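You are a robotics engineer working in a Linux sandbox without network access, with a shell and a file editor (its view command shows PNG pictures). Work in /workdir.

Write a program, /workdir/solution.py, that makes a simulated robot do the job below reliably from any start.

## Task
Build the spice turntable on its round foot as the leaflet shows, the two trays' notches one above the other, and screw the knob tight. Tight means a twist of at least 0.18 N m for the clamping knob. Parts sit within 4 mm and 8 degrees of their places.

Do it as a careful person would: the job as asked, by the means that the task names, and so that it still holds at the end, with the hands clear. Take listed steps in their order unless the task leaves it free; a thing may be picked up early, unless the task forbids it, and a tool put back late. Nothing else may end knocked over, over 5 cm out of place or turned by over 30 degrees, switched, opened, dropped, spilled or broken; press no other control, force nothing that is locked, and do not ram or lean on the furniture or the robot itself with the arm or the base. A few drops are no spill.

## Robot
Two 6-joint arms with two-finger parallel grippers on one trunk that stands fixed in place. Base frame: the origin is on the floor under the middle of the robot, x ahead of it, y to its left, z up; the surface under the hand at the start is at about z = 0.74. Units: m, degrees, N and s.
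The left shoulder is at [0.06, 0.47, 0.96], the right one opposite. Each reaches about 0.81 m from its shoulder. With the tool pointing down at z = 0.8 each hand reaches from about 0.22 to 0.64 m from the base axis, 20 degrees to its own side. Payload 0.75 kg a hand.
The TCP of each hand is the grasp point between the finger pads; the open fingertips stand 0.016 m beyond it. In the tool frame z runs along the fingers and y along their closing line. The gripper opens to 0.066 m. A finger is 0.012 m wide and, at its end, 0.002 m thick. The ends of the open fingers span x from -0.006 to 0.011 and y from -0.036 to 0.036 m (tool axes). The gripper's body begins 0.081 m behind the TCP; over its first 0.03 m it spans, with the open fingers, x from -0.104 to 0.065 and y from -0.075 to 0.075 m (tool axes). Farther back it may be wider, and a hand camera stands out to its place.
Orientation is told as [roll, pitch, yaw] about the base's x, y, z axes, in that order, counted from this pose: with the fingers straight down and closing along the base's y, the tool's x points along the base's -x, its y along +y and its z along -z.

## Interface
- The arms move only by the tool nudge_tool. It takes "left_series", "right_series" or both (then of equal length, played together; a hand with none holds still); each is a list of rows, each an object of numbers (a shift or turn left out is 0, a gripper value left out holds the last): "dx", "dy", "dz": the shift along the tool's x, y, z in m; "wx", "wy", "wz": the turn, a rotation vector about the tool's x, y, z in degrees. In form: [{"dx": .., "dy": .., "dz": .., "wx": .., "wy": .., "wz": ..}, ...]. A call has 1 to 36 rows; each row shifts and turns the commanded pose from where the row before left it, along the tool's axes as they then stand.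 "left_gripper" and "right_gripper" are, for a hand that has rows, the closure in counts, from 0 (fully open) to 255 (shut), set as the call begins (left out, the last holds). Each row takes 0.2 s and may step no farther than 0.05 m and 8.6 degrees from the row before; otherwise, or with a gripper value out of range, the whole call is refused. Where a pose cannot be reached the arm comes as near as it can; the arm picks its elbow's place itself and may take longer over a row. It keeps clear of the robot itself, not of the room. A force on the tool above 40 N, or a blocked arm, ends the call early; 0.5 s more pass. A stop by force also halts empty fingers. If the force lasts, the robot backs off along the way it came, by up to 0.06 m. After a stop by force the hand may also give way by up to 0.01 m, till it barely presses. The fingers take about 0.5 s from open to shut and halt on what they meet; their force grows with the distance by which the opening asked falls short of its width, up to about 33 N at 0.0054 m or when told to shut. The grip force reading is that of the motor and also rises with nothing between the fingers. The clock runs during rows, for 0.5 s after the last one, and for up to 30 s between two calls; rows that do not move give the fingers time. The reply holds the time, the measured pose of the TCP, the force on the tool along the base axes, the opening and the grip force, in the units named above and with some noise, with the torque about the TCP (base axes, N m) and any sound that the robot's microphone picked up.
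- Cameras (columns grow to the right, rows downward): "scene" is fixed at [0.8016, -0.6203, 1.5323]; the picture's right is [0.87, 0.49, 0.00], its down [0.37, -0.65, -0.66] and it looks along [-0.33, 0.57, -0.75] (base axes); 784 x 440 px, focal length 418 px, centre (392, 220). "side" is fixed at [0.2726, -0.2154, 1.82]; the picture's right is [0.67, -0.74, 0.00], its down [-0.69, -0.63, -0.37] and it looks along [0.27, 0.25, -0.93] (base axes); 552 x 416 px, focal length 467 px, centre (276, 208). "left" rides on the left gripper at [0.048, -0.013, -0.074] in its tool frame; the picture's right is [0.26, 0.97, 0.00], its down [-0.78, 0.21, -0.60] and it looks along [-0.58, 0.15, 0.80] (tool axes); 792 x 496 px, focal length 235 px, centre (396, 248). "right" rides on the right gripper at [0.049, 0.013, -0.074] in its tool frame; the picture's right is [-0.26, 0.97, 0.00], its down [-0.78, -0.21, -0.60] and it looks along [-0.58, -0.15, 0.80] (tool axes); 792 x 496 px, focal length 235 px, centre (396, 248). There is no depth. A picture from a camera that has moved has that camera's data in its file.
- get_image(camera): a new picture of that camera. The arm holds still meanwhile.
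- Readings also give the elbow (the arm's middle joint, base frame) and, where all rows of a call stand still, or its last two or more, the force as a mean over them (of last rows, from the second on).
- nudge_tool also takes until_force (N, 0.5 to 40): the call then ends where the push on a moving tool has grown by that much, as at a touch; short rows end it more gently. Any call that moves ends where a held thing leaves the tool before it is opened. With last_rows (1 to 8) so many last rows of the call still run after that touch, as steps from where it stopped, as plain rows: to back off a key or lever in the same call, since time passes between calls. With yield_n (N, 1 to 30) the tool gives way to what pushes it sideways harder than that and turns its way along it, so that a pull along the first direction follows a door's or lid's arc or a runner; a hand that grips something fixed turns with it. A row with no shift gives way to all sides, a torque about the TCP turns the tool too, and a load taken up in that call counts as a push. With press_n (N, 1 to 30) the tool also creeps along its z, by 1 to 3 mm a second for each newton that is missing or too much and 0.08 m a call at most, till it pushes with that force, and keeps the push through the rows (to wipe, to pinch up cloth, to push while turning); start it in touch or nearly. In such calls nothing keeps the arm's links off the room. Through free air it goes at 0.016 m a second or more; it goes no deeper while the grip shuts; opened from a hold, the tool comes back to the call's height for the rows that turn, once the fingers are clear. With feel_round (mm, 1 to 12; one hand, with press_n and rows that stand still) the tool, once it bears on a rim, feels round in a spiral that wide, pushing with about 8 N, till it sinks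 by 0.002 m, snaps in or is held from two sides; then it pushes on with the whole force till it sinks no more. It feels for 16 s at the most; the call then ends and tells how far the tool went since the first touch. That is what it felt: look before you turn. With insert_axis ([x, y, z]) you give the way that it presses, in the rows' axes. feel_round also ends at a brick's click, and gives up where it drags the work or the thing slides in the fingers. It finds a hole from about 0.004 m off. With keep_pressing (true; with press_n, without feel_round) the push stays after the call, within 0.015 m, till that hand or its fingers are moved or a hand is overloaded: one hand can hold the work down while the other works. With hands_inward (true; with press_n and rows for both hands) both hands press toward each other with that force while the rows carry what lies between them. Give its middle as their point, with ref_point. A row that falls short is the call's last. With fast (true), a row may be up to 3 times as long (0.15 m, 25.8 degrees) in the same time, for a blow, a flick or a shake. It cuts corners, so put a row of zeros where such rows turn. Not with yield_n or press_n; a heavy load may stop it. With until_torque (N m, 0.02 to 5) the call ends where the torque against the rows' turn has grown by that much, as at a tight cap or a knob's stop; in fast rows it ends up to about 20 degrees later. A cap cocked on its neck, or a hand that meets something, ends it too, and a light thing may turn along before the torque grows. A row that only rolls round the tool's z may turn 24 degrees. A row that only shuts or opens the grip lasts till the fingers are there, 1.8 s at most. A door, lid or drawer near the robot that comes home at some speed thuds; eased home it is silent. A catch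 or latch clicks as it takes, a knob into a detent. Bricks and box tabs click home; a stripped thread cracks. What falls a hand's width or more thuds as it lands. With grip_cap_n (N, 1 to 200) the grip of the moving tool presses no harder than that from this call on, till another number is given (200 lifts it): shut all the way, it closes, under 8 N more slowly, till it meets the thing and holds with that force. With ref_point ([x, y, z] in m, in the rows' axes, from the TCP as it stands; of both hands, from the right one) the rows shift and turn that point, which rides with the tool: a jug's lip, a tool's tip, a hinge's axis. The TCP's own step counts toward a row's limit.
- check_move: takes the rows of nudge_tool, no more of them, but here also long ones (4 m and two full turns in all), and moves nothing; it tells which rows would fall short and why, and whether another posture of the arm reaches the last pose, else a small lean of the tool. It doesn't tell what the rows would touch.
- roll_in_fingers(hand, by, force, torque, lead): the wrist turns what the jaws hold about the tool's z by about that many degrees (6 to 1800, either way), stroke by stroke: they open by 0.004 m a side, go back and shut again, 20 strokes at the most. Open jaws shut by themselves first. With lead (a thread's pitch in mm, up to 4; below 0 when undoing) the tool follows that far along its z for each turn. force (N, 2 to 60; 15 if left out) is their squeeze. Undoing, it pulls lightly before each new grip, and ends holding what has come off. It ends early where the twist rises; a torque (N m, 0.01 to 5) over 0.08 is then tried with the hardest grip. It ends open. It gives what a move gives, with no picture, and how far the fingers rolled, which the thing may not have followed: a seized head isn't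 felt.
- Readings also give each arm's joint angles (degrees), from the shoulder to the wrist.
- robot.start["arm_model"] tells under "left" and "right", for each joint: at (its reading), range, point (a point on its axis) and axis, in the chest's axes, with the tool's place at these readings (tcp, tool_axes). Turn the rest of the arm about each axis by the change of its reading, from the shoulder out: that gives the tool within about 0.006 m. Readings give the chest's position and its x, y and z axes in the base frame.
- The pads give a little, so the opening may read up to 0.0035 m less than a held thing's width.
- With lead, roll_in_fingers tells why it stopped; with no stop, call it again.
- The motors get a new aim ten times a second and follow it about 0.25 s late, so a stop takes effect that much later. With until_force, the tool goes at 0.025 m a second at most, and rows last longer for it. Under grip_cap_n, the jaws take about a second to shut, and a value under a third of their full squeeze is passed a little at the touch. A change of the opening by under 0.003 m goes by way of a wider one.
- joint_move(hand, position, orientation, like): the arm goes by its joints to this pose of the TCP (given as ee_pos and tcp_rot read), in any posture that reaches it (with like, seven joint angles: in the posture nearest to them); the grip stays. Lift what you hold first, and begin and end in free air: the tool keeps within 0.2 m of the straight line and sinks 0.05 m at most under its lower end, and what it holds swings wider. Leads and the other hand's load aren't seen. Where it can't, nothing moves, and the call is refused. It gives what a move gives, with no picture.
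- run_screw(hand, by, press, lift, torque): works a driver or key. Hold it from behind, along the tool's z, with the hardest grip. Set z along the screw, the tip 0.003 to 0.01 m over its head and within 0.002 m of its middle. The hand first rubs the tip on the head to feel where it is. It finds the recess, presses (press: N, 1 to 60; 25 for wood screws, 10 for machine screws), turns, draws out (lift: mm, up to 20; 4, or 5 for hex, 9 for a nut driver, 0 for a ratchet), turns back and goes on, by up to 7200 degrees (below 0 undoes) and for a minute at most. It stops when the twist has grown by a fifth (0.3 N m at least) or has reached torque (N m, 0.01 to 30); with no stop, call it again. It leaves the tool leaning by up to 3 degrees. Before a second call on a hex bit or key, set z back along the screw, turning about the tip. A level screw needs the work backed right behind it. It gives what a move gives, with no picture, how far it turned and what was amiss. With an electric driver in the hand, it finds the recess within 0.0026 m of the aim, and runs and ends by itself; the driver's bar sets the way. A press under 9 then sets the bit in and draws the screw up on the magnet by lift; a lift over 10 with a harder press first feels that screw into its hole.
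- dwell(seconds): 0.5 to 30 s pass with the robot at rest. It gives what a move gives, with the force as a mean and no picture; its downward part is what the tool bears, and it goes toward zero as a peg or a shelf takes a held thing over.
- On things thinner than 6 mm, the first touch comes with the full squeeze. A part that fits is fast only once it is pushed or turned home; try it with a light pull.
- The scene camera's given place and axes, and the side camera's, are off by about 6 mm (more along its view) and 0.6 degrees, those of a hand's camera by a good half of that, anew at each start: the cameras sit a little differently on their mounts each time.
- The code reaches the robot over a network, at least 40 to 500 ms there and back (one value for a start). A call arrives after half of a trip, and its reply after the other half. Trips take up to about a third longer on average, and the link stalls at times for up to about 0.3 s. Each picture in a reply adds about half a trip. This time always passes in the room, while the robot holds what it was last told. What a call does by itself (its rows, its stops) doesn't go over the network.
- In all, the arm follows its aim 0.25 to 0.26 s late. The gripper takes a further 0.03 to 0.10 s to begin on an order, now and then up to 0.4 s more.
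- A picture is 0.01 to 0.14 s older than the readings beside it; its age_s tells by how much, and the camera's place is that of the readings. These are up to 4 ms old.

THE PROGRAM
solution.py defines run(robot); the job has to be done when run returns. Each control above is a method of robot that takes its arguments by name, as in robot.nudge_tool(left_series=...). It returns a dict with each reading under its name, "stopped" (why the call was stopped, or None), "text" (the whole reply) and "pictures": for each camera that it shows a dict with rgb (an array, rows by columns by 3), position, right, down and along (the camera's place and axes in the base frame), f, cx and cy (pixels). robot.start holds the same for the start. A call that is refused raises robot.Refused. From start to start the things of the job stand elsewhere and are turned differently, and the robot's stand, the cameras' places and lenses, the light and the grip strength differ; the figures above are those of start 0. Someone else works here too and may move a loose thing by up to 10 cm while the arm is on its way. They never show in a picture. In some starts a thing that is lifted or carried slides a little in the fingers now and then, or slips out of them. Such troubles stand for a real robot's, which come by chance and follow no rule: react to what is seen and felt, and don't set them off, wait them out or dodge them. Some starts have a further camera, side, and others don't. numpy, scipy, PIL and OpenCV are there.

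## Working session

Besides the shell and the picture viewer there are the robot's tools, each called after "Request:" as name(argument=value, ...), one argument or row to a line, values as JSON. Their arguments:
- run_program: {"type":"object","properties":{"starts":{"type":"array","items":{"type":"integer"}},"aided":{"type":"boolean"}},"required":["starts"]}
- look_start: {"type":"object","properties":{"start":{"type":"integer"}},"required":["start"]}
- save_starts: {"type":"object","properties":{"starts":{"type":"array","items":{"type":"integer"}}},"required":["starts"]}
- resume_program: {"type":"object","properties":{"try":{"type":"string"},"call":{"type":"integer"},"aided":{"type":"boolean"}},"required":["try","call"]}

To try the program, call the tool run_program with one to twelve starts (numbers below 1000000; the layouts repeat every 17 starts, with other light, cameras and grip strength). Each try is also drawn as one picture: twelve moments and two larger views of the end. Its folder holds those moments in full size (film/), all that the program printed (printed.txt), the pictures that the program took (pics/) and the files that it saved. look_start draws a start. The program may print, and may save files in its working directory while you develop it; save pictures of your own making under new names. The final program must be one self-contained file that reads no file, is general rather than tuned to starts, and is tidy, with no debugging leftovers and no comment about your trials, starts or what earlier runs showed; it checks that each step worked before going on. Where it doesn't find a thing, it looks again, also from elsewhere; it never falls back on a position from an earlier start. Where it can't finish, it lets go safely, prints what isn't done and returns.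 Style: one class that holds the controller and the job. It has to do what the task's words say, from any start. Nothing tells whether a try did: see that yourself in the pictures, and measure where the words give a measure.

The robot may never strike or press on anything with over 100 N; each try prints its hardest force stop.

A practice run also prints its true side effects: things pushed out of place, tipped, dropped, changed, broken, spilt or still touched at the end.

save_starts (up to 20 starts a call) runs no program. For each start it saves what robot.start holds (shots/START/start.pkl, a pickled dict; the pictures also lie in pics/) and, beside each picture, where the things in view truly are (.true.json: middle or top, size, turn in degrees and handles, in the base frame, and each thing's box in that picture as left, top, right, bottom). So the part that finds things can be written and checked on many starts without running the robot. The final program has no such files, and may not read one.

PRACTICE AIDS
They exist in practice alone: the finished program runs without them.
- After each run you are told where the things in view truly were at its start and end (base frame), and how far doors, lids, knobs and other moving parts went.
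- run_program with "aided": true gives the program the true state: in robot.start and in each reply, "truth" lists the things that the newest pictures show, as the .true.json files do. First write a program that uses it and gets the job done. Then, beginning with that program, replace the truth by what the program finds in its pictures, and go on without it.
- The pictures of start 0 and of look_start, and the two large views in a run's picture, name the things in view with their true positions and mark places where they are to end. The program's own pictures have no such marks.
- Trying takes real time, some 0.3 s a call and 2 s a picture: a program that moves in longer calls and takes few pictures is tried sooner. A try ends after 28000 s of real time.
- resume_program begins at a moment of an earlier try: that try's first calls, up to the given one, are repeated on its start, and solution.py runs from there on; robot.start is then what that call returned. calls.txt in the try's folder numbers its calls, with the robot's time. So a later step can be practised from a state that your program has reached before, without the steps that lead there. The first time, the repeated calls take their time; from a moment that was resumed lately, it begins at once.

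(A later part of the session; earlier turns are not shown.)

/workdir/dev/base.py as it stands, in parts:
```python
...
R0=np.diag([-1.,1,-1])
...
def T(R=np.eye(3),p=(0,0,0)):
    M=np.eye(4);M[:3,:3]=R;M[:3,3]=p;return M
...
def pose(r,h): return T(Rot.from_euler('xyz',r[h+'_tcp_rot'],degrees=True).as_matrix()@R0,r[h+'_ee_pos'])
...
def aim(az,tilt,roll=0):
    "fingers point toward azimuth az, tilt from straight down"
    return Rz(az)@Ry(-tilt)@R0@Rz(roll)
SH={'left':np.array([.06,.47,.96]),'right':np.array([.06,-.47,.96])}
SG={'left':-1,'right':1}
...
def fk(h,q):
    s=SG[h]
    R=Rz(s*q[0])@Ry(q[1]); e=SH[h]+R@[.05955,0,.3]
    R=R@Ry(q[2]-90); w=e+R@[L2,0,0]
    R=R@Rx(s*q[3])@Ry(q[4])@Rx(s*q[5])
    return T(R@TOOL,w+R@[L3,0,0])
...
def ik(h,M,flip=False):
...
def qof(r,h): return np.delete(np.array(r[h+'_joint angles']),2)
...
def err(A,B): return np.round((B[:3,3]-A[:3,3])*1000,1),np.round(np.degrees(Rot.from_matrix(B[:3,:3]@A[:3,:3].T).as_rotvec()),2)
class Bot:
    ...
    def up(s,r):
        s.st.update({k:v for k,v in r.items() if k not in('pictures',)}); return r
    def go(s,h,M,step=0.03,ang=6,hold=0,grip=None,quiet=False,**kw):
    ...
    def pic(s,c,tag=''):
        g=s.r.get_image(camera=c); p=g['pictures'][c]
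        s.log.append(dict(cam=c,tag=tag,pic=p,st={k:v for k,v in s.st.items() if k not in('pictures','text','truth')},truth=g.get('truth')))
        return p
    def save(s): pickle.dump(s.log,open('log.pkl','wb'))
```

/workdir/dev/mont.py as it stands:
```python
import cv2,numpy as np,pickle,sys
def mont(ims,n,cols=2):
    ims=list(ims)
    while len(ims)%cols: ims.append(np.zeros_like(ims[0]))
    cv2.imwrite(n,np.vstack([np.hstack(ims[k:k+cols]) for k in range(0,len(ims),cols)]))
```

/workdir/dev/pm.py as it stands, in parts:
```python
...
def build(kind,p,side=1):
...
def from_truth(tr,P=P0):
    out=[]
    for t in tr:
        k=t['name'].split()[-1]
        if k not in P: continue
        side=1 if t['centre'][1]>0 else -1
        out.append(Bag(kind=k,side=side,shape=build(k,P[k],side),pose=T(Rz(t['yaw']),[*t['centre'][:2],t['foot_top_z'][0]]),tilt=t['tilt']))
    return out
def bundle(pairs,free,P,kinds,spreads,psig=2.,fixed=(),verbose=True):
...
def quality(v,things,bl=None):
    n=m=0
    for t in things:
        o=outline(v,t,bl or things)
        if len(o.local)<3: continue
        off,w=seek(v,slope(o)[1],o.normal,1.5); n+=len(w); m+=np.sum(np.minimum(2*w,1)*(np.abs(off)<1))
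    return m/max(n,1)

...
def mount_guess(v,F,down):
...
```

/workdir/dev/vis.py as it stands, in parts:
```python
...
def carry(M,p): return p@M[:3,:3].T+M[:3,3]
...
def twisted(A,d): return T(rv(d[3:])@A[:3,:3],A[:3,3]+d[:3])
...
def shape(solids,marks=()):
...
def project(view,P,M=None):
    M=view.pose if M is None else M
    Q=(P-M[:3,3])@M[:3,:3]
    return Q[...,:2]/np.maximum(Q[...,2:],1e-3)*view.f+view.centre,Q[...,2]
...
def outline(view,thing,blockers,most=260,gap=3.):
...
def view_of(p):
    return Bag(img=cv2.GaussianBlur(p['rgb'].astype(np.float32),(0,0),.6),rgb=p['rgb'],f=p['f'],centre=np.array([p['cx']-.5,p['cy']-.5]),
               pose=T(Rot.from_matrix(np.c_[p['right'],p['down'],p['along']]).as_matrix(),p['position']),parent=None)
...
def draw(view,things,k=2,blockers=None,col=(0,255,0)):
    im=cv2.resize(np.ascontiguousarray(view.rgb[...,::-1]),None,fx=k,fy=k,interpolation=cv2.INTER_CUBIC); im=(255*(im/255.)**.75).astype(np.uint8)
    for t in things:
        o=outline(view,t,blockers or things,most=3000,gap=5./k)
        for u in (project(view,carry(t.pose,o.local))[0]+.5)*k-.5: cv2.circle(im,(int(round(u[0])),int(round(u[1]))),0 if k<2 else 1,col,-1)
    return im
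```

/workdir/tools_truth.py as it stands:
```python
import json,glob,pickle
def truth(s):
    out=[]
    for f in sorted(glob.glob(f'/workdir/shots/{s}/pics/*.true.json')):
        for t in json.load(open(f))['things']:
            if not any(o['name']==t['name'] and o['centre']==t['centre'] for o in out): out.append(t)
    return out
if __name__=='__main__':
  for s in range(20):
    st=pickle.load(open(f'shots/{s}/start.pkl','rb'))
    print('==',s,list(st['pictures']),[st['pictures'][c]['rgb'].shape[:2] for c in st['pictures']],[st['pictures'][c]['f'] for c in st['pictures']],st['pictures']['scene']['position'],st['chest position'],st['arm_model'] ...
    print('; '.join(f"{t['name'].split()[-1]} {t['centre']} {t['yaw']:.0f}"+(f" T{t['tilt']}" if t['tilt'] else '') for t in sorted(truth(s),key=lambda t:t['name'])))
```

View /workdir/v/a.png

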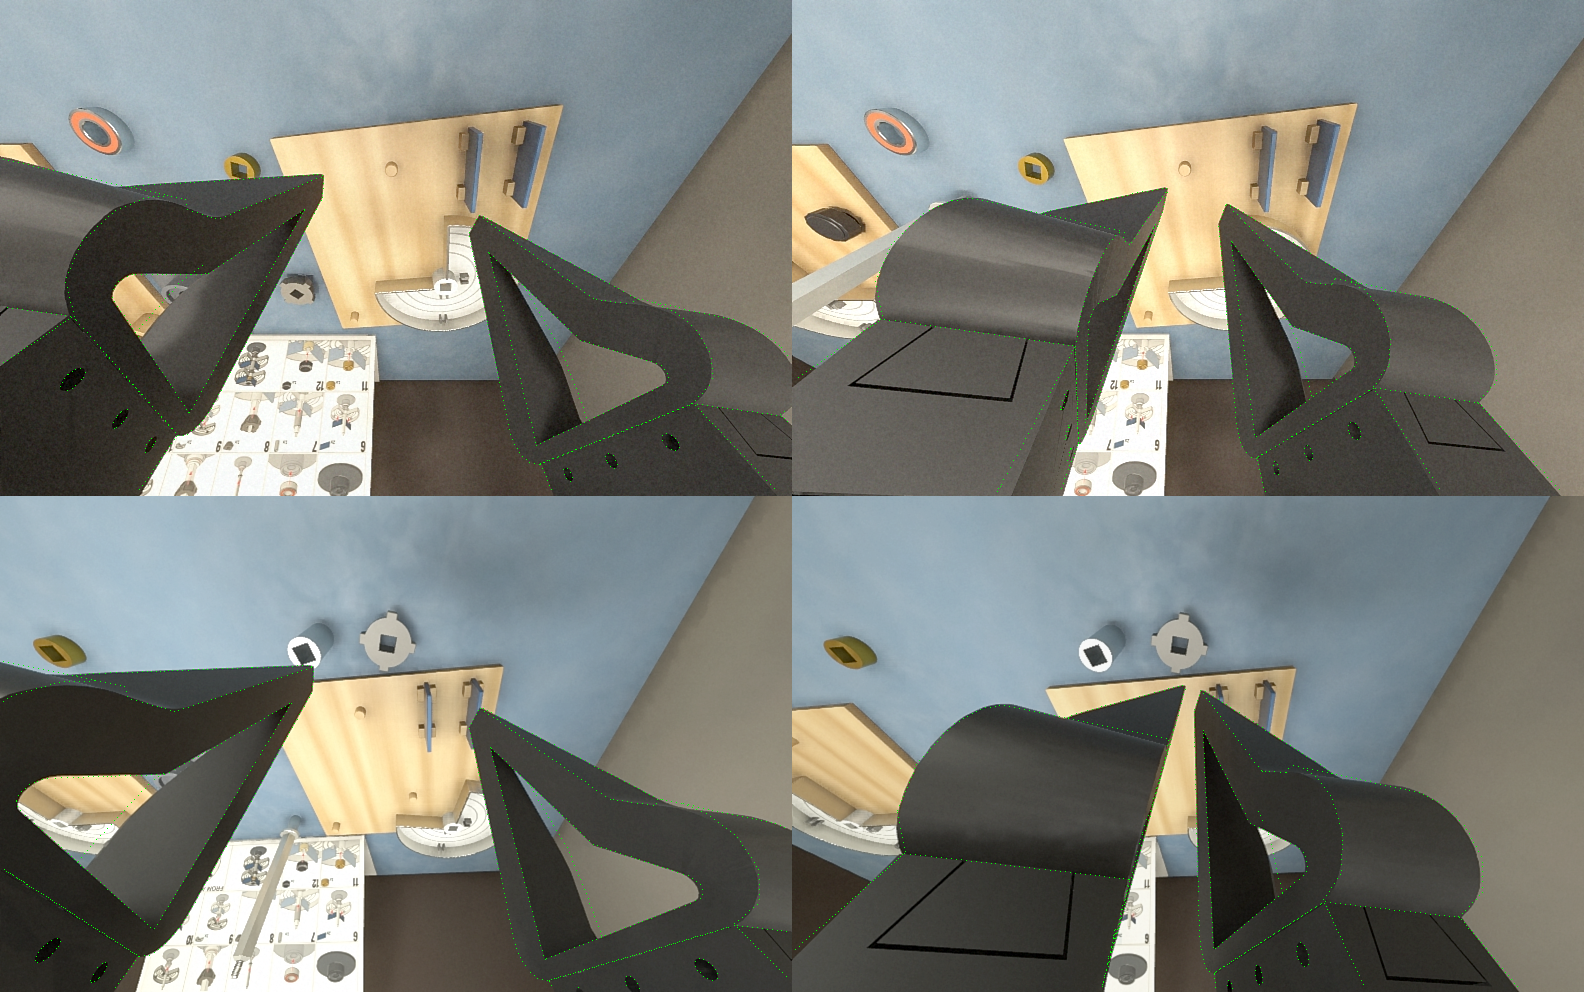

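```bash
cd /workdir; cat >> dev/pm.py <<'E'
def ridges(v,k):
    key='ridges%d'%k
    if not hasattr(v,key):
        im=cv2.resize(v.img,None,fx=1/k,fy=1/k,interpolation=cv2.INTER_AREA) if k>1 else v.img
        gx,gy=cv2.Sobel(im,-1,1,0)/4,cv2.Sobel(im,-1,0,1)/4
        xx,yy,xy=(gx*gx).mean(2),(gy*gy).mean(2),(gx*gy).mean(2)
        f=np.dstack([xx-yy,2*xy])/(xx+yy+(5+.07*im.mean(2))**2)[...,None]
        setattr(v,key,cv2.GaussianBlur(f,(0,0),1.2))
    return getattr(v,key)
def sweep(v,things,bl,sig,levels=(8,8,4,4,2,2,1),n=1500,seed=0):
    rng=np.random.default_rng(seed); O=[outline(v,t,bl,most=3000,gap=12) for t in things]
    X=np.concatenate([carry(o.thing.pose,o.local) for o in O]); N=np.concatenate([o.normal for o in O]); W=np.c_[N[:,0]**2-N[:,1]**2,2*N[:,0]*N[:,1]]
    D=rng.normal(size=(n,6))*sig
    for k in levels:
        R=Rot.from_rotvec(D[:,3:]).as_matrix()@v.pose[:3,:3]; Q=(X-(v.pose[:3,3]+D[:,None,:3]))@R
        uv=((Q[...,:2]/Q[...,2:]*v.f+v.centre+.5)/k-.5).astype(np.float32)
        s=(cv2.remap(ridges(v,k),uv,None,cv2.INTER_LINEAR)*W).sum((1,2))
        top=D[np.argsort(-s)[:15]]; D=np.r_[top,top[rng.integers(0,15,n//2)]+rng.multivariate_normal(np.zeros(6),np.cov(top.T)*.5,n//2)]
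    v.pose=twisted(v.pose,top[0])
def load(path,P,mounts):
    FS={s:build('finger',P['finger'],s) for s in (-1,1)}; out=[]
    for l in pickle.load(open(path,'rb')):
        h=l['cam']; v=view_of(l['pic']); v.h=h; v.tag=l['tag']; v.st=l['st']; v.F=[]
        if h in SH:
            v.read=pose(l['st'],h); v.q=qof(l['st'],h)
            v.F=[Bag(kind='finger',side=s,shape=FS[s],pose=T(p=(0,s*l['st'][h+'_width']/2,0))) for s in (-1,1)]
            if h not in mounts:
                v.pose=inv(v.read)@v.pose; node=Bag(pose=mount_guess(v,v.F,-v.read[2,:3]),prior=v.pose,sig=[.004]*3+[.006]*3); v.node=node
                bundle([(v,f,v.F) for f in v.F],[node],P,[],[12,8,6,4,3,2,2,1.5],verbose=False); mounts[h]=node.pose; print('mount',h,quality(v,v.F)); del v.node
            v.mount=mounts[h]; v.pose=v.read@v.mount
            for f in v.F: f.rel=inv(v.mount)@f.pose
        v.prior=v.pose; v.sig=[.03]*3+[.1]*3; fix(v); out.append(v)
    return out
def fix(v):
    for f in v.F: f.pose=v.pose@f.rel
def locate(v,things,P,guess,tries=4,good=.5):
    best=None
    for k in range(tries):
        v.pose=v.read@guess@v.mount if v.h in SH else v.prior; fix(v)
        if k: sweep(v,things,things+v.F,np.array([.006]*3+[.02]*3)*(1+k//2),seed=k)
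        for sp in ([6,4],[3,2,2,1.5]): fix(v); bundle([(v,t,things+v.F) for t in things],[v],P,[],sp,verbose=False)
        fix(v); q=quality(v,things,things+v.F)
        if best is None or q>best[0]: best=(q,v.pose)
        if best[0]>good and k: break
    v.quality,v.pose=best; fix(v)
E
cat > /tmp/a.py <<'E'
import sys;sys.path.insert(0,'dev');sys.path.insert(0,'.')
from mont import *
from pm import *
from tools_truth import truth
P=pickle.load(open('dev/P.pkl','rb'))
if P['finger']['tz']>17:
    for k in 'tz cz ez fz hz iz kz sz'.split(): P['finger'][k]-=1.6
    P['finger']['y0']-=.165
    pickle.dump(P,open('dev/P.pkl','wb'))
m={};load('runs/005_start0/log.pkl',P,m)
V=load('runs/004_start0/log.pkl',P,m)[:21]
things=from_truth(truth(0),P); g=np.eye(4)
for i,v in enumerate(V):
    locate(v,things,P,g); e=inv(v.read)@v.pose@inv(v.mount)
    if v.quality>.3: g=e
    print(i,round(v.quality,2),v.q,*err(np.eye(4),e))
mont([draw(V[i],things,1,things+V[i].F)[::-1,::-1] for i in (0,2,7,17)],'v/a.png')
pickle.dump([v.pose for v in V],open('/tmp/poses.pkl','wb'))
E
export OMP_NUM_THREADS=1; time python3 /tmp/a.py
```

```text
mount left 0.66886055
mount right 0.59246653
0 0.52 [ 7.4 43.4 56.2  0.1 80.9  2.4] [-0.1 -0.4 -0.5] [ 0.34  0.54 -3.25]
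1 0.63 [ 7.3 47.6 61.3  0.1 70.9  2.3] [-0.3 -0.2 -0. ] [ 0.35  0.6  -3.73]
2 0.52 [ -2.1  37.9  93.3  48.6  31.4 -80.5] [-0.7  1.7  1.5] [ 1.15 -0.31 -3.8 ]
3 0.51 [  -6.2   34.5  115.   123.1   38.4 -149.8] [-1.7  2.2  1.6] [-0.1  -1.39 -3.74]
4 0.48 [ 5.2 46.9 70.9  0.5 32.5  0. ] [ 4.  -0.2 -1.4] [-0.64 -2.17 -4.24]
5 0.55 [  1.   33.3  99.5 -15.9  19.1  24.3] [-0.1 -0.4 -0.7] [-1.16  0.63 -4.05]
6 0.5 [  5.9  42.3  75.2 -21.7  56.2  76.8] [ 0.5 -1.3  0.9] [-0.95 -0.52 -3.7 ]
7 0.76 [5.200e+00 1.850e+01 1.058e+02 1.000e-01 5.620e+01 5.300e+00] [-0.9 -0.2 -0.5] [ 0.26  0.54 -4.2 ]
8 0.53 [ 27.7  23.1 109.7 -35.9  57.  120. ] [-0.8 -1.  -0.8] [-0.36  0.83 -4.6 ]
9 0.63 [  15.3    4.6  144.1 -129.1   12.2  141.1] [-4.2  1.4  0.9] [-0.22 -0.34 -4.26]
10 0.71 [15.5 33.2 62.  -0.1 84.9  5.9] [ 1.  -0.7 -0.6] [ 0.12  0.12 -3.95]
11 0.41 [27.3 49.5 66.3 -2.2 35.   4.1] [0.5 1.3 1.7] [ 0.07 -1.23 -4.23]
12 0.44 [ 27.4  45.1  86.6 -37.3   2.8  38.5] [0.3 1.8 2. ] [-0.32 -0.39 -4.24]
13 0.55 [ 34.5  56.7  55.   20.9  27.8 -23.7] [-2.   0.3  0.5] [ 0.42  0.58 -4.1 ]
14 0.46 [ 32.4  53.7  59.3  26.1  34.8 -33. ] [-2.   0.4 -0.1] [ 0.48  0.61 -4.01]
15 0.63 [33.3 50.6 52.9  2.2 70.6 -1.9] [ 0.3 -0.4 -0.4] [ 0.38  0.2  -4.06]
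16 0.6 [ 33.4  31.3 102.9  28.    4.8 -27.7] [-0.8 -0.7  1. ] [ 0.21  0.11 -4.26]
17 0.67 [36.6 28.3 83.7  3.7 60.4 -4.7] [-0.6 -0.6  0.2] [ 0.27  0.25 -4.08]
18 0.64 [36.9 35.7 84.   3.9 52.  -4.7] [-0.6 -0.7  0.4] [ 0.33  0.14 -4.  ]
19 0.76 [ 36.7  24.4 115.8  57.3   5.2 -58.3] [-2.  -1.3  1.3] [ 0.48 -0.11 -4.58]
20 0.62 [ 37.2  38.6  84.7  32.2  29.2 -39.5] [-1.4 -0.8  0.2] [ 0.39  0.01 -4.25]
real	0m15.803s
user	0m15.586s
sys	0m0.603s
```

View /workdir/v/a.png

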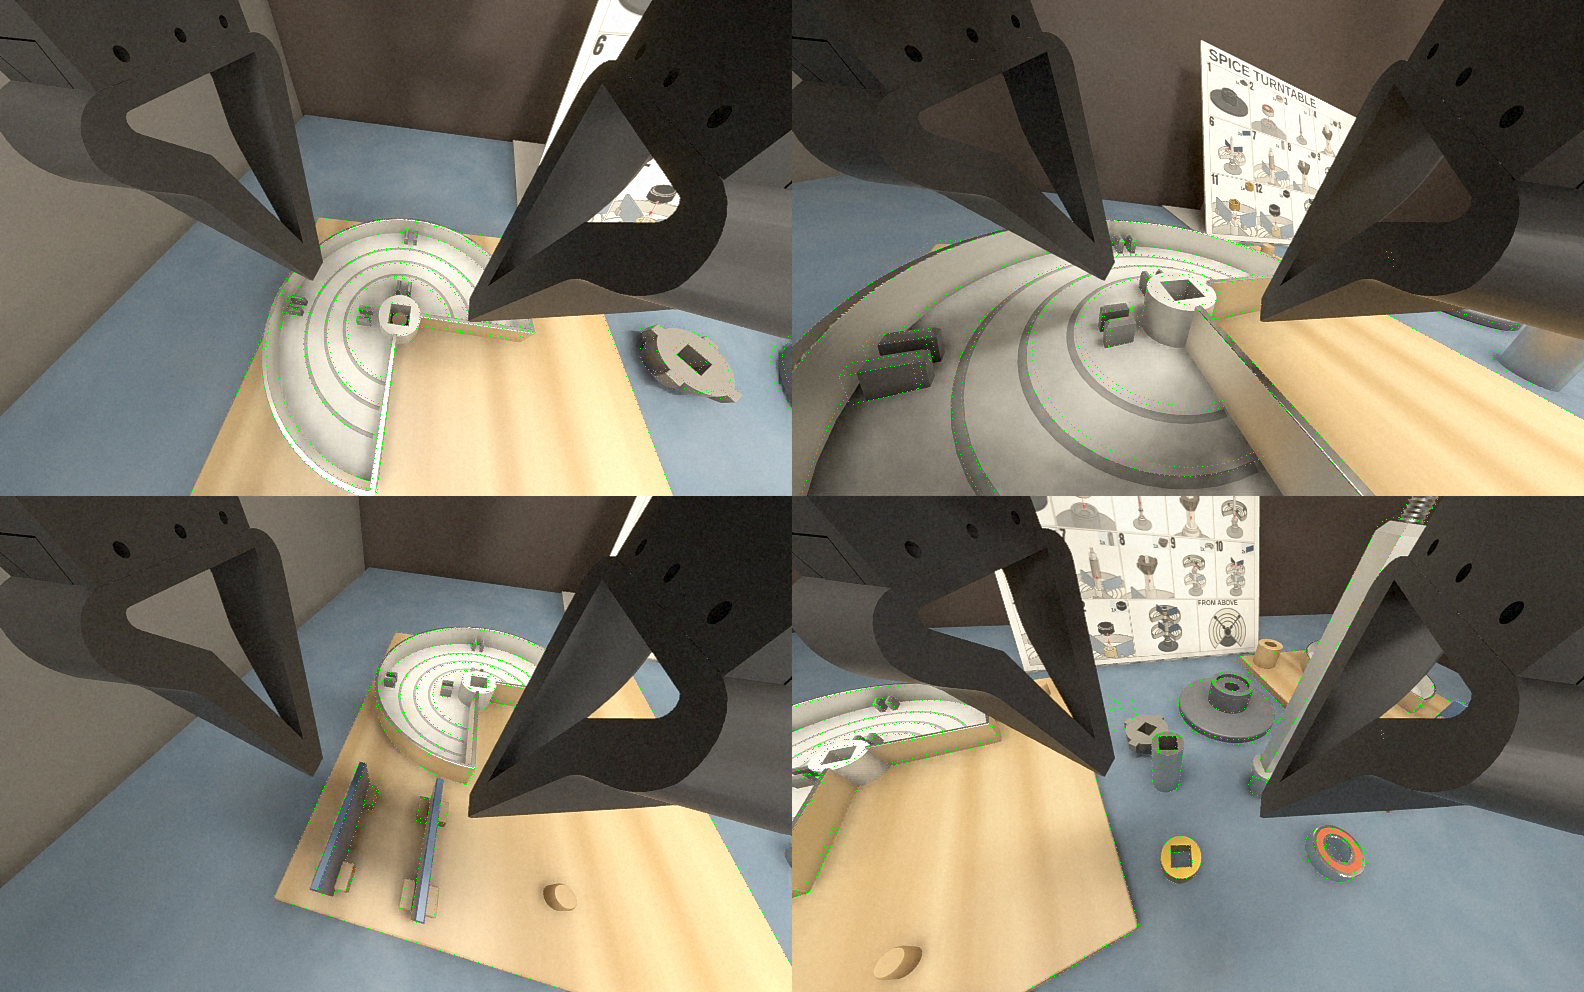

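```bash
cd /workdir; cat > /tmp/a.py <<'E'
import sys;sys.path.insert(0,'dev');sys.path.insert(0,'.')
from mont import *
from pm import *
from tools_truth import truth
P=pickle.load(open('dev/P.pkl','rb'))
m={};load('runs/005_start0/log.pkl',P,m)
A=load('runs/004_start0/log.pkl',P,m); B=load('runs/003_start0/log.pkl',P,m)
V=A+[B[14],B[16]]
things=from_truth(truth(0),P); g={h:np.eye(4) for h in SH}
sup=[t for t in things if t.kind=='support' and t.side>0][0]; pole=[t for t in things if t.kind=='pole'][0]
sup2=Bag(kind='support',side=1,shape=sup.shape,pose=T(Rz(-137),(.596,.145,.74)))
pairs=[]
for i,v in enumerate(V):
    v.th=[t for t in things if not(t is sup and 13<=i<32) and not (t is pole and 21<=i<32) and not(t.kind=='bearing' and 21<=i<32)]+([sup2] if 15<=i<32 else [])
    locate(v,v.th,P,g[v.h],tries=6); e=inv(v.read)@v.pose@inv(v.mount)
    if v.quality>.45: g[v.h]=e
    if v.quality>.35: pairs+=[(v,t,v.th+v.F) for t in v.th]
things.append(sup2)
for t in things: t.prior=t.pose;t.sig=[4e-4,4e-4,1e-5,1e-5,1e-5,.006]
fixed=[('foot','top'),('bearing','h'),('tube','h'),('collar','h'),('support','h'),('knob','h'),('divider','h'),('tray','hh'),('board','h'),('board','x'),('board','y')]
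for sp in ([8,8,6,6],[5,4,4,3,3],[2,2,1.5,1.5]):
    bundle(pairs,V+things,P,[k for k in P if k!='finger'],sp,fixed=fixed,psig=3,verbose=sp[0]==2)
    for v in V: fix(v)
np.set_printoptions(suppress=True)
for i,v in enumerate(V): print(i,round(quality(v,v.th,v.th+v.F),2),v.q,*err(np.eye(4),inv(v.read)@v.pose@inv(v.mount)))
pickle.dump(P,open('dev/P2.pkl','wb'))
def crop(i,kind,r,z=None,loc=None):
    v=V[i]; t=min([t for t in v.th if t.kind==kind],key=lambda t:np.linalg.norm(t.pose[:3,3]-v.read[:3,3]))
    x,y=project(v,carry(t.pose,t.shape.middle if loc is None else np.array(loc)))[0]; k=int(np.ceil(190/r))
    im=draw(v,[t],k,v.th+v.F); return cv2.getRectSubPix(im,(380,380),(x*k,y*k))[::-1,::-1]
mont([crop(12,'support',105),crop(11,'support',100),crop(13,'foot',200),crop(20,'pole',50,loc=(0,0,.03)),crop(19,'pole',40,loc=(0,0,.215)),crop(33,'pole',30,loc=(0,0,.215)),crop(18,'bearing',40),crop(29,'knob',50),crop(31,'knob',65),crop(6,'tray',40,loc=(-.03,0,.01)),crop(2,'tray',70,loc=(-.01,0,.02)),crop(9,'divider',100)],'v/a.png',4)
E
export OMP_NUM_THREADS=1; time python3 /tmp/a.py
```

```text
mount left 0.66886055
mount right 0.59246653
2 median 0.281; 2 median 0.259; 1.5 median 0.249; 1.5 median 0.243; 
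 foot r=69.59(0.05) h=11.39(0.05) ch=1.00(3.00) rb=28.90(0.04) hb=16.26(0.06) rp=22.39(0.06) zp=40.30(0.07) rh=10.15(0.10)

 bearing r=21.42(0.06) ri=10.95(0.08) a=13.40(0.07) b=19.05(0.05)

 pole rp=10.05(0.07) zp=34.68(0.14) rf=17.02(0.06) zf=39.14(0.11) s=8.09(0.02) zs=211.30(0.21) st=5.44(0.20) zt=214.54(0.12) rs=4.77(0.11) top=229.83(0.27)

 support r=24.09(0.05) zc=15.78(0.40) rb=16.02(0.14) zb=1.95(0.67) s=8.31(0.06) fw=4.67(0.06) fr=28.89(0.06) fz=15.93(0.13) fi=17.50(0.56) fzi=0.76(0.63) ft=25.40(0.08)

 tube r=14.52(0.02) s=8.38(0.04)

 collar r=15.97(0.04) s=8.40(0.05)

 knob r=20.16(0.07) rv=20.82(0.06) z0=7.79(0.09) z1=21.62(0.05) rt=17.20(0.05) rb=10.73(0.22)

 divider l=40.19(0.06) t=1.98(0.03)

 tray r=104.86(0.04) ri=102.37(0.04) h=26.28(0.03) fl=4.27(0.03) rh=16.89(0.07) s=8.44(0.16) w0=-0.01(0.03) w1=2.65(0.05) a=46.64(0.03) b=62.72(0.03) c=78.79(0.03) rw=0.00(0.01) b0=23.92(0.08) b1=36.03(0.08) b2=86.17(0.07) b3=98.20(0.08) g=2.89(0.05) bw=6.82(0.05) bh=14.67(0.07)

 board dx=-60.04(0.09) dy=-115.12(0.06) dd=55.36(0.08) b0=20.26(0.08) b1=35.60(0.07) g=3.44(0.07) bw=10.95(0.05) bh=23.84(0.08)
0 0.87 [ 7.4 43.4 56.2  0.1 80.9  2.4] [ 0.1  0.2 -1.1] [ 0.18  0.55 -4.01]
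1 0.84 [ 7.3 47.6 61.3  0.1 70.9  2.3] [-0.3  0.5 -0.2] [ 0.32  0.56 -4.03]
2 0.84 [ -2.1  37.9  93.3  48.6  31.4 -80.5] [-1.1  1.  -0.3] [ 0.43 -0.2  -3.91]
3 0.82 [  -6.2   34.5  115.   123.1   38.4 -149.8] [-2.9  2.5  0.6] [-0.15 -0.84 -3.91]
4 0.59 [ 5.2 46.9 70.9  0.5 32.5  0. ] [ 3.2 -1.5 -3.3] [-1.06 -0.97 -4.53]
5 0.82 [  1.   33.3  99.5 -15.9  19.1  24.3] [-0.3  1.6  0.2] [-0.3   0.51 -4.35]
6 0.86 [  5.9  42.3  75.2 -21.7  56.2  76.8] [-0.9  0.4  0.2] [-0.38  0.23 -4.12]
7 0.86 [  5.2  18.5 105.8   0.1  56.2   5.3] [-0.1  0.4 -0.6] [ 0.21  0.32 -4.14]
8 0.87 [ 27.7  23.1 109.7 -35.9  57.  120. ] [-0.3 -0.2  0.2] [-0.51  0.04 -4.32]
9 0.82 [  15.3    4.6  144.1 -129.1   12.2  141.1] [-3.8  1.4  0.7] [-0.44 -0.62 -4.3 ]
10 0.9 [15.5 33.2 62.  -0.1 84.9  5.9] [ 0.9  0.1 -1.1] [ 0.18  0.22 -3.94]
11 0.62 [27.3 49.5 66.3 -2.2 35.   4.1] [-0.1  0.7  0.1] [ 0.19  0.18 -4.17]
12 0.61 [ 27.4  45.1  86.6 -37.3   2.8  38.5] [-0.7  2.2  0.8] [-0.43  0.09 -4.13]
13 0.79 [ 34.5  56.7  55.   20.9  27.8 -23.7] [-0.7 -0.3 -0.5] [ 0.22  0.24 -4.22]
14 0.76 [ 32.4  53.7  59.3  26.1  34.8 -33. ] [ 0.5 -1.  -1.9] [ 0.02  0.07 -4.16]
15 0.83 [33.3 50.6 52.9  2.2 70.6 -1.9] [ 0.6 -0.4 -0.7] [ 0.26  0.25 -4.11]
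16 0.79 [ 33.4  31.3 102.9  28.    4.8 -27.7] [-0.6 -0.6  0.4] [ 0.19  0.08 -4.27]
17 0.81 [36.6 28.3 83.7  3.7 60.4 -4.7] [-0.1 -0.7 -0.6] [ 0.25  0.24 -4.12]
18 0.82 [36.9 35.7 84.   3.9 52.  -4.7] [-0.2 -0.8 -0.1] [ 0.33  0.13 -4.07]
19 0.85 [ 36.7  24.4 115.8  57.3   5.2 -58.3] [-1.7 -1.5  0.8] [ 0.39 -0.08 -4.65]
20 0.82 [ 37.2  38.6  84.7  32.2  29.2 -39.5] [-1.1 -0.8  0.1] [ 0.38 -0.05 -4.14]
21 0.86 [ 46.8  35.7  96.7  33.5  18.2 -34.9] [-1.7 -1.5  0.2] [ 0.46  0.06 -4.28]
22 0.83 [ 45.9  50.4  60.7  15.6  63.5 -28.4] [-0.8 -1.4 -0.7] [ 0.32  0.01 -4.08]
23 0.87 [ 37.5  26.5  79.9  16.4  43.9 -19.6] [-0.4 -0.6 -0.9] [ 0.34  0.08 -4.09]
24 0.85 [40.2 30.4 70.9 10.1 36.9 -8.6] [-0.2  0.3 -1.1] [ 0.29  0.14 -4.19]
25 0.85 [40.4 54.9 17.9  5.6 82.9 -2.8] [ 1.1 -0.3 -1.5] [ 0.32  0.1  -3.96]
26 0.87 [ 16.8  10.5 100.4  19.7  50.9 -36.7] [-0.3 -0.6 -0.9] [ 0.24 -0.   -4.05]
27 0.81 [38.1 30.1 73.9 -0.7 61.6  3.6] [ 2.7 -4.1 -2.4] [-2.93  1.35  1.81]
28 0.77 [38.  43.2 72.  -0.7 50.3  3.3] [ 2.  -5.2 -2.1] [-2.6   1.37  2.37]
29 0.5 [ 38.3  34.  102.9 -45.2   2.9  47.7] [  2.7 -17.7  -1.5] [-0.38  1.45  3.18]
30 0.51 [ 38.3  33.8 103.  -41.4   3.4  44.2] [  2.9 -17.8  -2.9] [-0.61  1.6   3.51]
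31 0.72 [38.1 43.1 80.8 -1.7 29.7  3.9] [ 1.8 -8.4 -1.1] [-1.46  1.32  3.19]
32 0.8 [ 42.4  -2.3 107.1  37.7  35.2 -50.7] [-2.  -5.2 -6.7] [-1.7  -1.14  2.64]
33 0.79 [ 50.   16.3  81.9  34.6  41.7 -48. ] [-1.7 -5.7 -7.6] [-1.84 -1.19  2.42]
real	0m47.433s
user	0m46.145s
sys	0m2.096s
```

View /workdir/v/a.png

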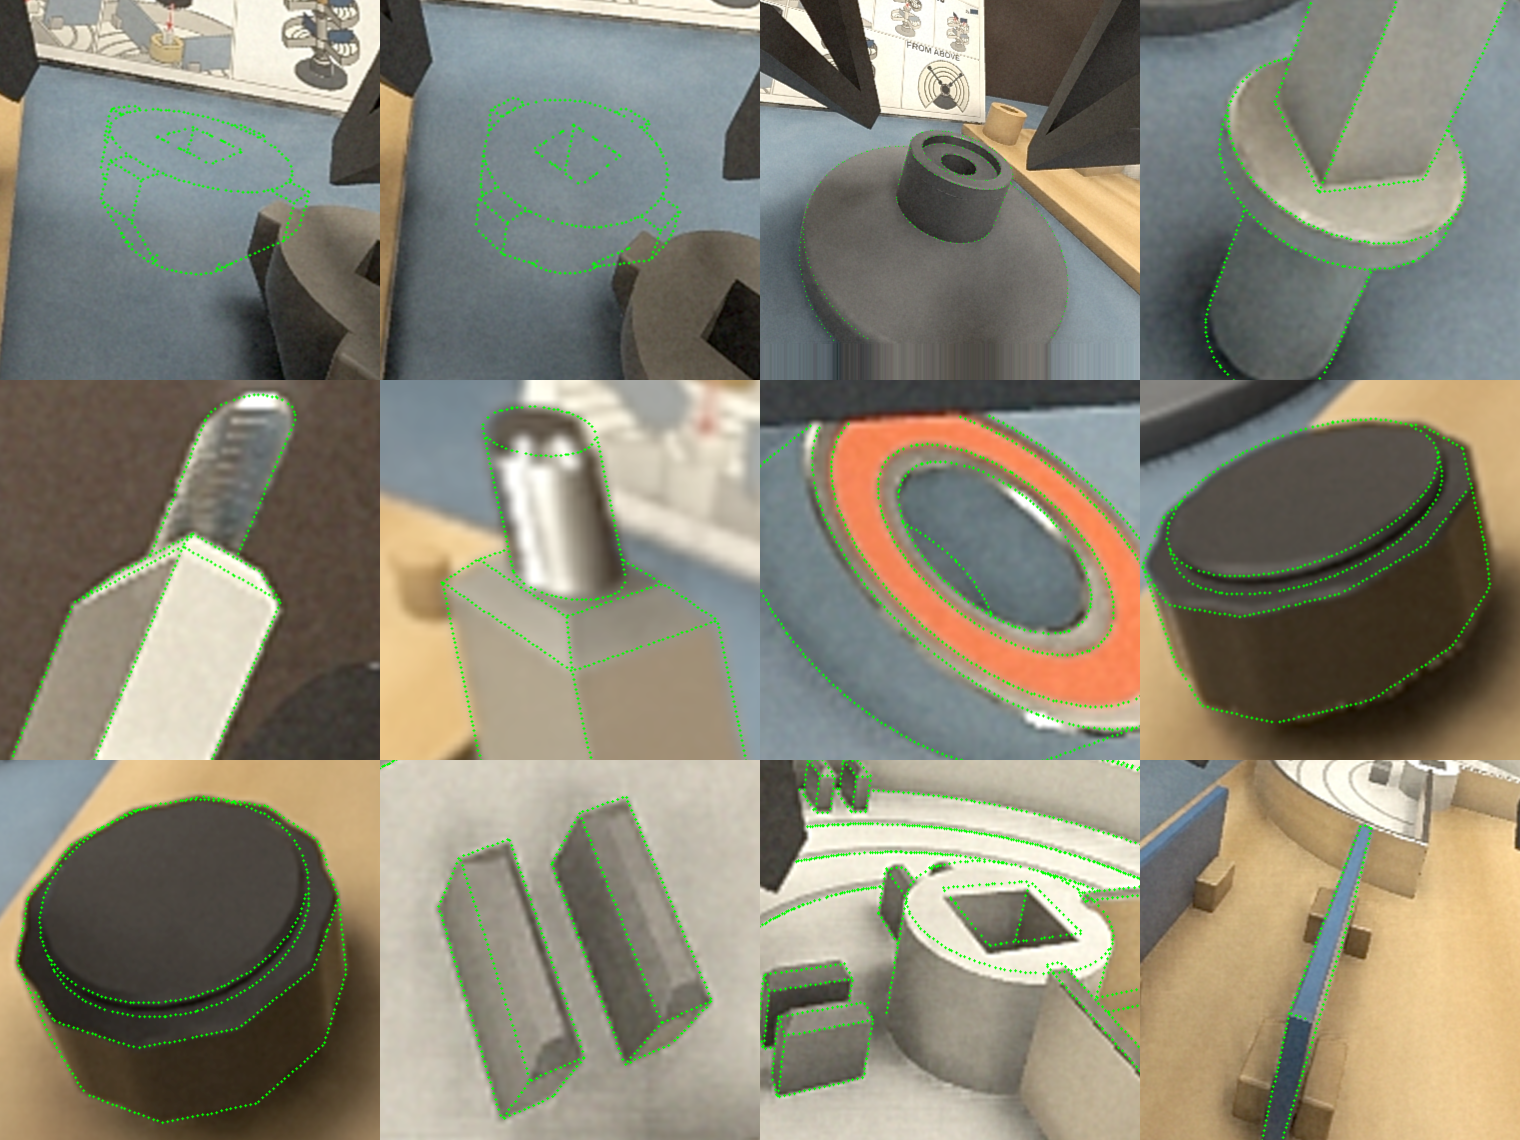

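```bash
cd /workdir; python3 - <<'E'
s=open('/tmp/a.py').read()
s=s.replace("13<=i<32","11<=i<32").replace("15<=i<32","11<=i<32").replace("P=pickle.load(open('dev/P.pkl','rb'))","P=pickle.load(open('dev/P2.pkl','rb'));P['tray'].update(hh=24,a=46,b=62,c=78,rw=.8,rh=17);P['divider']['t']=2.5;P['bearing']['r']=22;P['knob'].update(r=19.7,rv=21)").replace("('tray','hh')","('tray','fl')")
s=s.replace("for i,v in enumerate(V): print(i,round","for i,v in []: print(i,round").replace("m={};","P['tray']['fl']=4;m={};")
s=s.replace("crop(13,'foot',200),crop(20,'pole',50,loc=(0,0,.03)),crop(19,'pole',40,loc=(0,0,.215)),crop(33,'pole',30,loc=(0,0,.215)),crop(18,'bearing',40),crop(29,'knob',50),","crop(14,'foot',100),crop(19,'bearing',50),")
open('/tmp/a.py','w').write(s)
E
export OMP_NUM_THREADS=1; python3 /tmp/a.py
cat > solution.py <<'E'
import sys;sys.path.insert(0,'/workdir/dev')
from base import *
def jm(b,h,q):
    M=fk(h,q); t=b.st['t']; q0=qof(b.st,h)
    try: r=b.up(b.r.joint_move(hand=h,position=M[:3,3].tolist(),orientation=Rot.from_matrix(M[:3,:3]@R0).as_euler('xyz',degrees=True).tolist(),like=np.insert(q,2,0).tolist()))
    except b.r.Refused as e: print('REF',q0,np.round(q),e); return False
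    b.cmd[h]=M
    print(round(r['t']-t,1),np.round(q-q0),'dq',np.round(qof(r,h)-q,1),err(M,pose(r,h))[0],r['stopped'],[l for l in r['text'].split('\n') if not l.startswith(('left_','right_','t:','chest')) and 'joints allow' not in l]); return True
def run(robot):
    np.set_printoptions(suppress=True)
    sys.stdout=open('out.txt','w')
    b=Bot(robot); rng=np.random.default_rng(1)
    for h in SH:
        n=0
        while n<22:
            M=T(aim(SG[h]*rng.uniform(-30,75),rng.uniform(0,55),rng.uniform(-25,25)),(rng.uniform(.38,.62),-SG[h]*rng.uniform(.12,.42),rng.uniform(.9,1.03)))
            qs=[ik(h,M,f) for f in (0,1)]
            if qs[0] is None: continue
            q=min(qs,key=lambda q:abs(q[3]))
            if q[2]<30 or abs(q[4])<15 or abs(q[5])>160: continue
            n+=1
            if jm(b,h,q): b.go(h,b.cmd[h],quiet=True); b.pic(h,q)
        jm(b,h,ik(h,T(aim(0,0),(.4,-SG[h]*.45,1.0))))
    b.save(); sys.stdout.flush()
E
```

```text
mount left 0.66886055
mount right 0.59246653
2 median 0.244; 2 median 0.23; 1.5 median 0.223; 1.5 median 0.216; 
 foot r=69.51(0.05) h=11.31(0.05) ch=1.00(3.00) rb=28.85(0.04) hb=16.22(0.06) rp=22.36(0.06) zp=40.26(0.07) rh=10.13(0.10)

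 bearing r=21.41(0.06) ri=10.95(0.09) a=13.41(0.06) b=19.06(0.06)

 pole rp=10.05(0.07) zp=34.77(0.14) rf=17.01(0.06) zf=39.22(0.11) s=8.08(0.02) zs=210.86(0.35) st=5.47(0.19) zt=214.54(0.12) rs=4.73(0.10) top=229.81(0.24)

 support r=24.13(0.02) zc=15.88(0.15) rb=16.16(0.08) zb=-0.02(0.24) s=8.44(0.02) fw=4.82(0.03) fr=28.94(0.03) fz=15.89(0.09) fi=18.14(1.04) fzi=1.51(1.17) ft=25.42(0.04)

 tube r=14.52(0.02) s=8.38(0.04)

 collar r=15.98(0.04) s=8.40(0.05)

 knob r=20.12(0.06) rv=20.90(0.05) z0=7.84(0.08) z1=21.56(0.05) rt=17.08(0.05) rb=10.82(0.17)

 divider l=40.18(0.06) t=1.97(0.03)

 tray r=105.01(0.03) ri=102.53(0.03) h=26.16(0.02) rh=17.07(0.04) hh=24.15(0.05) s=8.32(0.07) w0=-0.10(0.03) w1=2.64(0.05) a=46.74(0.03) b=62.83(0.03) c=78.93(0.03) rw=0.00(0.01) b0=24.04(0.07) b1=36.06(0.07) b2=86.32(0.06) b3=98.45(0.08) g=2.88(0.04) bw=6.91(0.04) bh=14.41(0.06)

 board dx=-60.03(0.09) dy=-115.17(0.06) dd=55.34(0.08) b0=20.26(0.08) b1=35.62(0.07) g=3.46(0.07) bw=10.91(0.05) bh=23.91(0.08)
```

View /workdir/v/a.png

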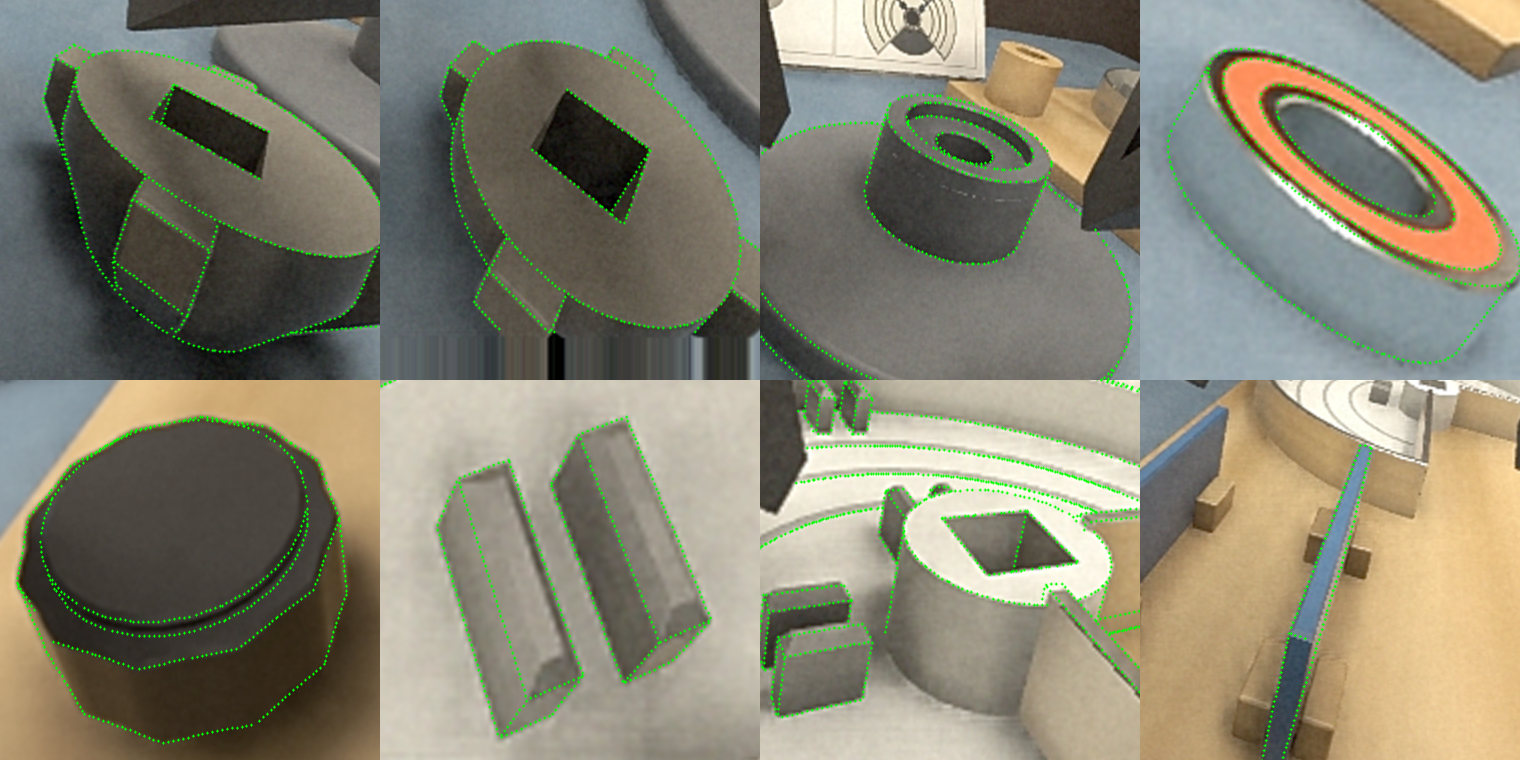

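Request:
run_program(
  starts=[2,11,19],
  aided=true,
)

```text
start 2: the program ran to its end; ended at 162 s after 134 calls; force stops 0; side effects: none; picture: runs/006_start2/film.png
truly, at the start (base frame, m): turntable foot middle [0.607, -0.018, 0.763], turned 167.0 degrees; ball bearing middle [0.554, 0.124, 0.754], turned -115.0 degrees; turntable pole middle [0.759, 0.095, 0.855], turned 110.0 degrees; tray support middle [0.44, 0.315, 0.753], turned -106.0 degrees; tray divider middle [0.53, 0.355, 0.771], turned 0.0 degrees; tray divider middle [0.53, 0.41, 0.771], turned 0.0 degrees; turntable tray middle [0.767, 0.399, 0.765], turned -101.0 degrees; spacer tube middle [0.433, 0.24, 0.77], turned 102.0 degrees; tray support middle [0.429, -0.361, 0.753], turned -171.0 degrees; tray divider middle [0.53, -0.335, 0.771], turned 0.0 degrees; tray divider middle [0.53, -0.39, 0.771], turned 0.0 degrees; turntable tray middle [0.695, -0.31, 0.765], turned 180.0 degrees; top collar middle [0.42, -0.054, 0.748], turned -91.0 degrees; clamping knob middle [0.551, -0.463, 0.752], turned 161.0 degrees
truly, at the end (base frame, m): turntable foot middle [0.607, -0.018, 0.763], turned 167.0 degrees; ball bearing middle [0.554, 0.124, 0.754], turned -115.0 degrees; turntable pole middle [0.759, 0.095, 0.855], turned 110.0 degrees; tray support middle [0.44, 0.315, 0.753], turned -106.0 degrees; tray divider middle [0.53, 0.355, 0.771], turned 0.0 degrees; tray divider middle [0.53, 0.41, 0.771], turned 0.0 degrees; turntable tray middle [0.767, 0.399, 0.765], turned -101.0 degrees; spacer tube middle [0.433, 0.24, 0.77], turned 102.0 degrees; tray support middle [0.429, -0.361, 0.753], turned -171.0 degrees; tray divider middle [0.53, -0.335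, 0.771], turned 0.0 degrees; tray divider middle [0.53, -0.39, 0.771], turned 0.0 degrees; turntable tray middle [0.695, -0.31, 0.765], turned 180.0 degrees; top collar middle [0.42, -0.054, 0.748], turned -91.0 degrees; clamping knob middle [0.551, -0.463, 0.752], turned 161.0 degrees; parts board middle [0.645, 0.295, 0.754], turned -90.0 degrees; parts board middle [0.645, -0.275, 0.764], turned -90.0 degrees

start 11: the program ran to its end; ended at 130 s after 134 calls; force stops 0; side effects: none; picture: runs/006_start11/film.png
truly, at the start (base frame, m): turntable foot middle [0.579, 0.031, 0.763], turned -90.0 degrees; ball bearing middle [0.432, 0.093, 0.748], turned -33.0 degrees; turntable pole middle [0.731, 0.156, 0.855], turned 80.0 degrees; tray support middle [0.462, 0.286, 0.765], turned -10.0 degrees; tray divider middle [0.48, 0.405, 0.771], turned 0.0 degrees; tray divider middle [0.48, 0.46, 0.771], turned 0.0 degrees; turntable tray middle [0.709, 0.427, 0.765], turned -73.0 degrees; spacer tube middle [0.567, 0.157, 0.754], turned 0.0 degrees; tray support middle [0.536, -0.1, 0.765], turned 123.0 degrees; tray divider middle [0.48, -0.285, 0.771], turned 0.0 degrees; tray divider middle [0.48, -0.34, 0.771], turned 0.0 degrees; turntable tray middle [0.718, -0.28, 0.765], turned -178.0 degrees; top collar middle [0.403, -0.165, 0.748], turned -157.0 degrees; clamping knob middle [0.373, -0.107, 0.752], turned -177.0 degrees; parts board middle [0.595, 0.345, 0.754], turned -90.0 degrees
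truly, at the end (base frame, m): turntable foot middle [0.579, 0.031, 0.763], turned -90.0 degrees; ball bearing middle [0.432, 0.093, 0.748], turned -33.0 degrees; turntable pole middle [0.731, 0.156, 0.855], turned 80.0 degrees; tray support middle [0.462, 0.286, 0.765], turned -10.0 degrees; tray divider middle [0.48, 0.405, 0.771], turned 0.0 degrees; tray divider middle [0.48, 0.46, 0.771], turned 0.0 degrees; turntable tray middle [0.709, 0.427, 0.765], turned -73.0 degrees; spacer tube middle [0.567, 0.157, 0.754], turned 0.0 degrees; tray support middle [0.536, -0.1, 0.765], turned 123.0 degrees; tray divider middle [0.48, -0.285, 0.771], turned 0.0 degrees; tray divider middle [0.48, -0.34, 0.771], turned 0.0 degrees; turntable tray middle [0.718, -0.28, 0.765], turned -178.0 degrees; top collar middle [0.403, -0.165, 0.748], turned -157.0 degrees; clamping knob middle [0.373, -0.107, 0.752], turned -177.0 degrees; parts board middle [0.595, 0.345, 0.754], turned -90.0 degrees; parts board middle [0.595, -0.225, 0.764], turned -90.0 degrees

start 19: the program ran to its end; ended at 164 s after 134 calls; force stops 0; side effects: none; picture: runs/006_start19/film.png
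truly, at the start (base frame, m): turntable foot middle [0.607, -0.018, 0.763], turned 167.0 degrees; ball bearing middle [0.554, 0.124, 0.754], turned -115.0 degrees; turntable pole middle [0.759, 0.095, 0.855], turned 110.0 degrees; tray support middle [0.44, 0.315, 0.753], turned -106.0 degrees; tray divider middle [0.53, 0.355, 0.771], turned 0.0 degrees; tray divider middle [0.53, 0.41, 0.771], turned 0.0 degrees; turntable tray middle [0.767, 0.399, 0.765], turned -101.0 degrees; spacer tube middle [0.433, 0.24, 0.77], turned 102.0 degrees; tray support middle [0.429, -0.361, 0.753], turned -171.0 degrees; tray divider middle [0.53, -0.335, 0.771], turned 0.0 degrees; tray divider middle [0.53, -0.39, 0.771], turned 0.0 degrees; turntable tray middle [0.695, -0.31, 0.765], turned 180.0 degrees; top collar middle [0.42, -0.054, 0.748], turned -91.0 degrees; clamping knob middle [0.551, -0.463, 0.752], turned 161.0 degrees; parts board middle [0.645, 0.295, 0.754], turned -90.0 degrees
truly, at the end (base frame, m): turntable foot middle [0.607, -0.018, 0.763], turned 167.0 degrees; ball bearing middle [0.554, 0.124, 0.754], turned -115.0 degrees; turntable pole middle [0.759, 0.095, 0.855], turned 110.0 degrees; tray support middle [0.44, 0.315, 0.753], turned -106.0 degrees; tray divider middle [0.53, 0.355, 0.771], turned 0.0 degrees; tray divider middle [0.53, 0.41, 0.771], turned 0.0 degrees; turntable tray middle [0.767, 0.399, 0.765], turned -101.0 degrees; spacer tube middle [0.433, 0.24, 0.77], turned 102.0 degrees; tray support middle [0.429, -0.361, 0.753], turned -171.0 degrees; tray divider middle [0.53, -0.335, 0.771], turned 0.0 degrees; tray divider middle [0.53, -0.39, 0.771], turned 0.0 degrees; turntable tray middle [0.695, -0.31, 0.765], turned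 180.0 degrees; top collar middle [0.42, -0.054, 0.748], turned -91.0 degrees; clamping knob middle [0.551, -0.463, 0.752], turned 161.0 degrees; parts board middle [0.645, 0.295, 0.754], turned -90.0 degrees; parts board middle [0.645, -0.275, 0.764], turned -90.0 degrees
```

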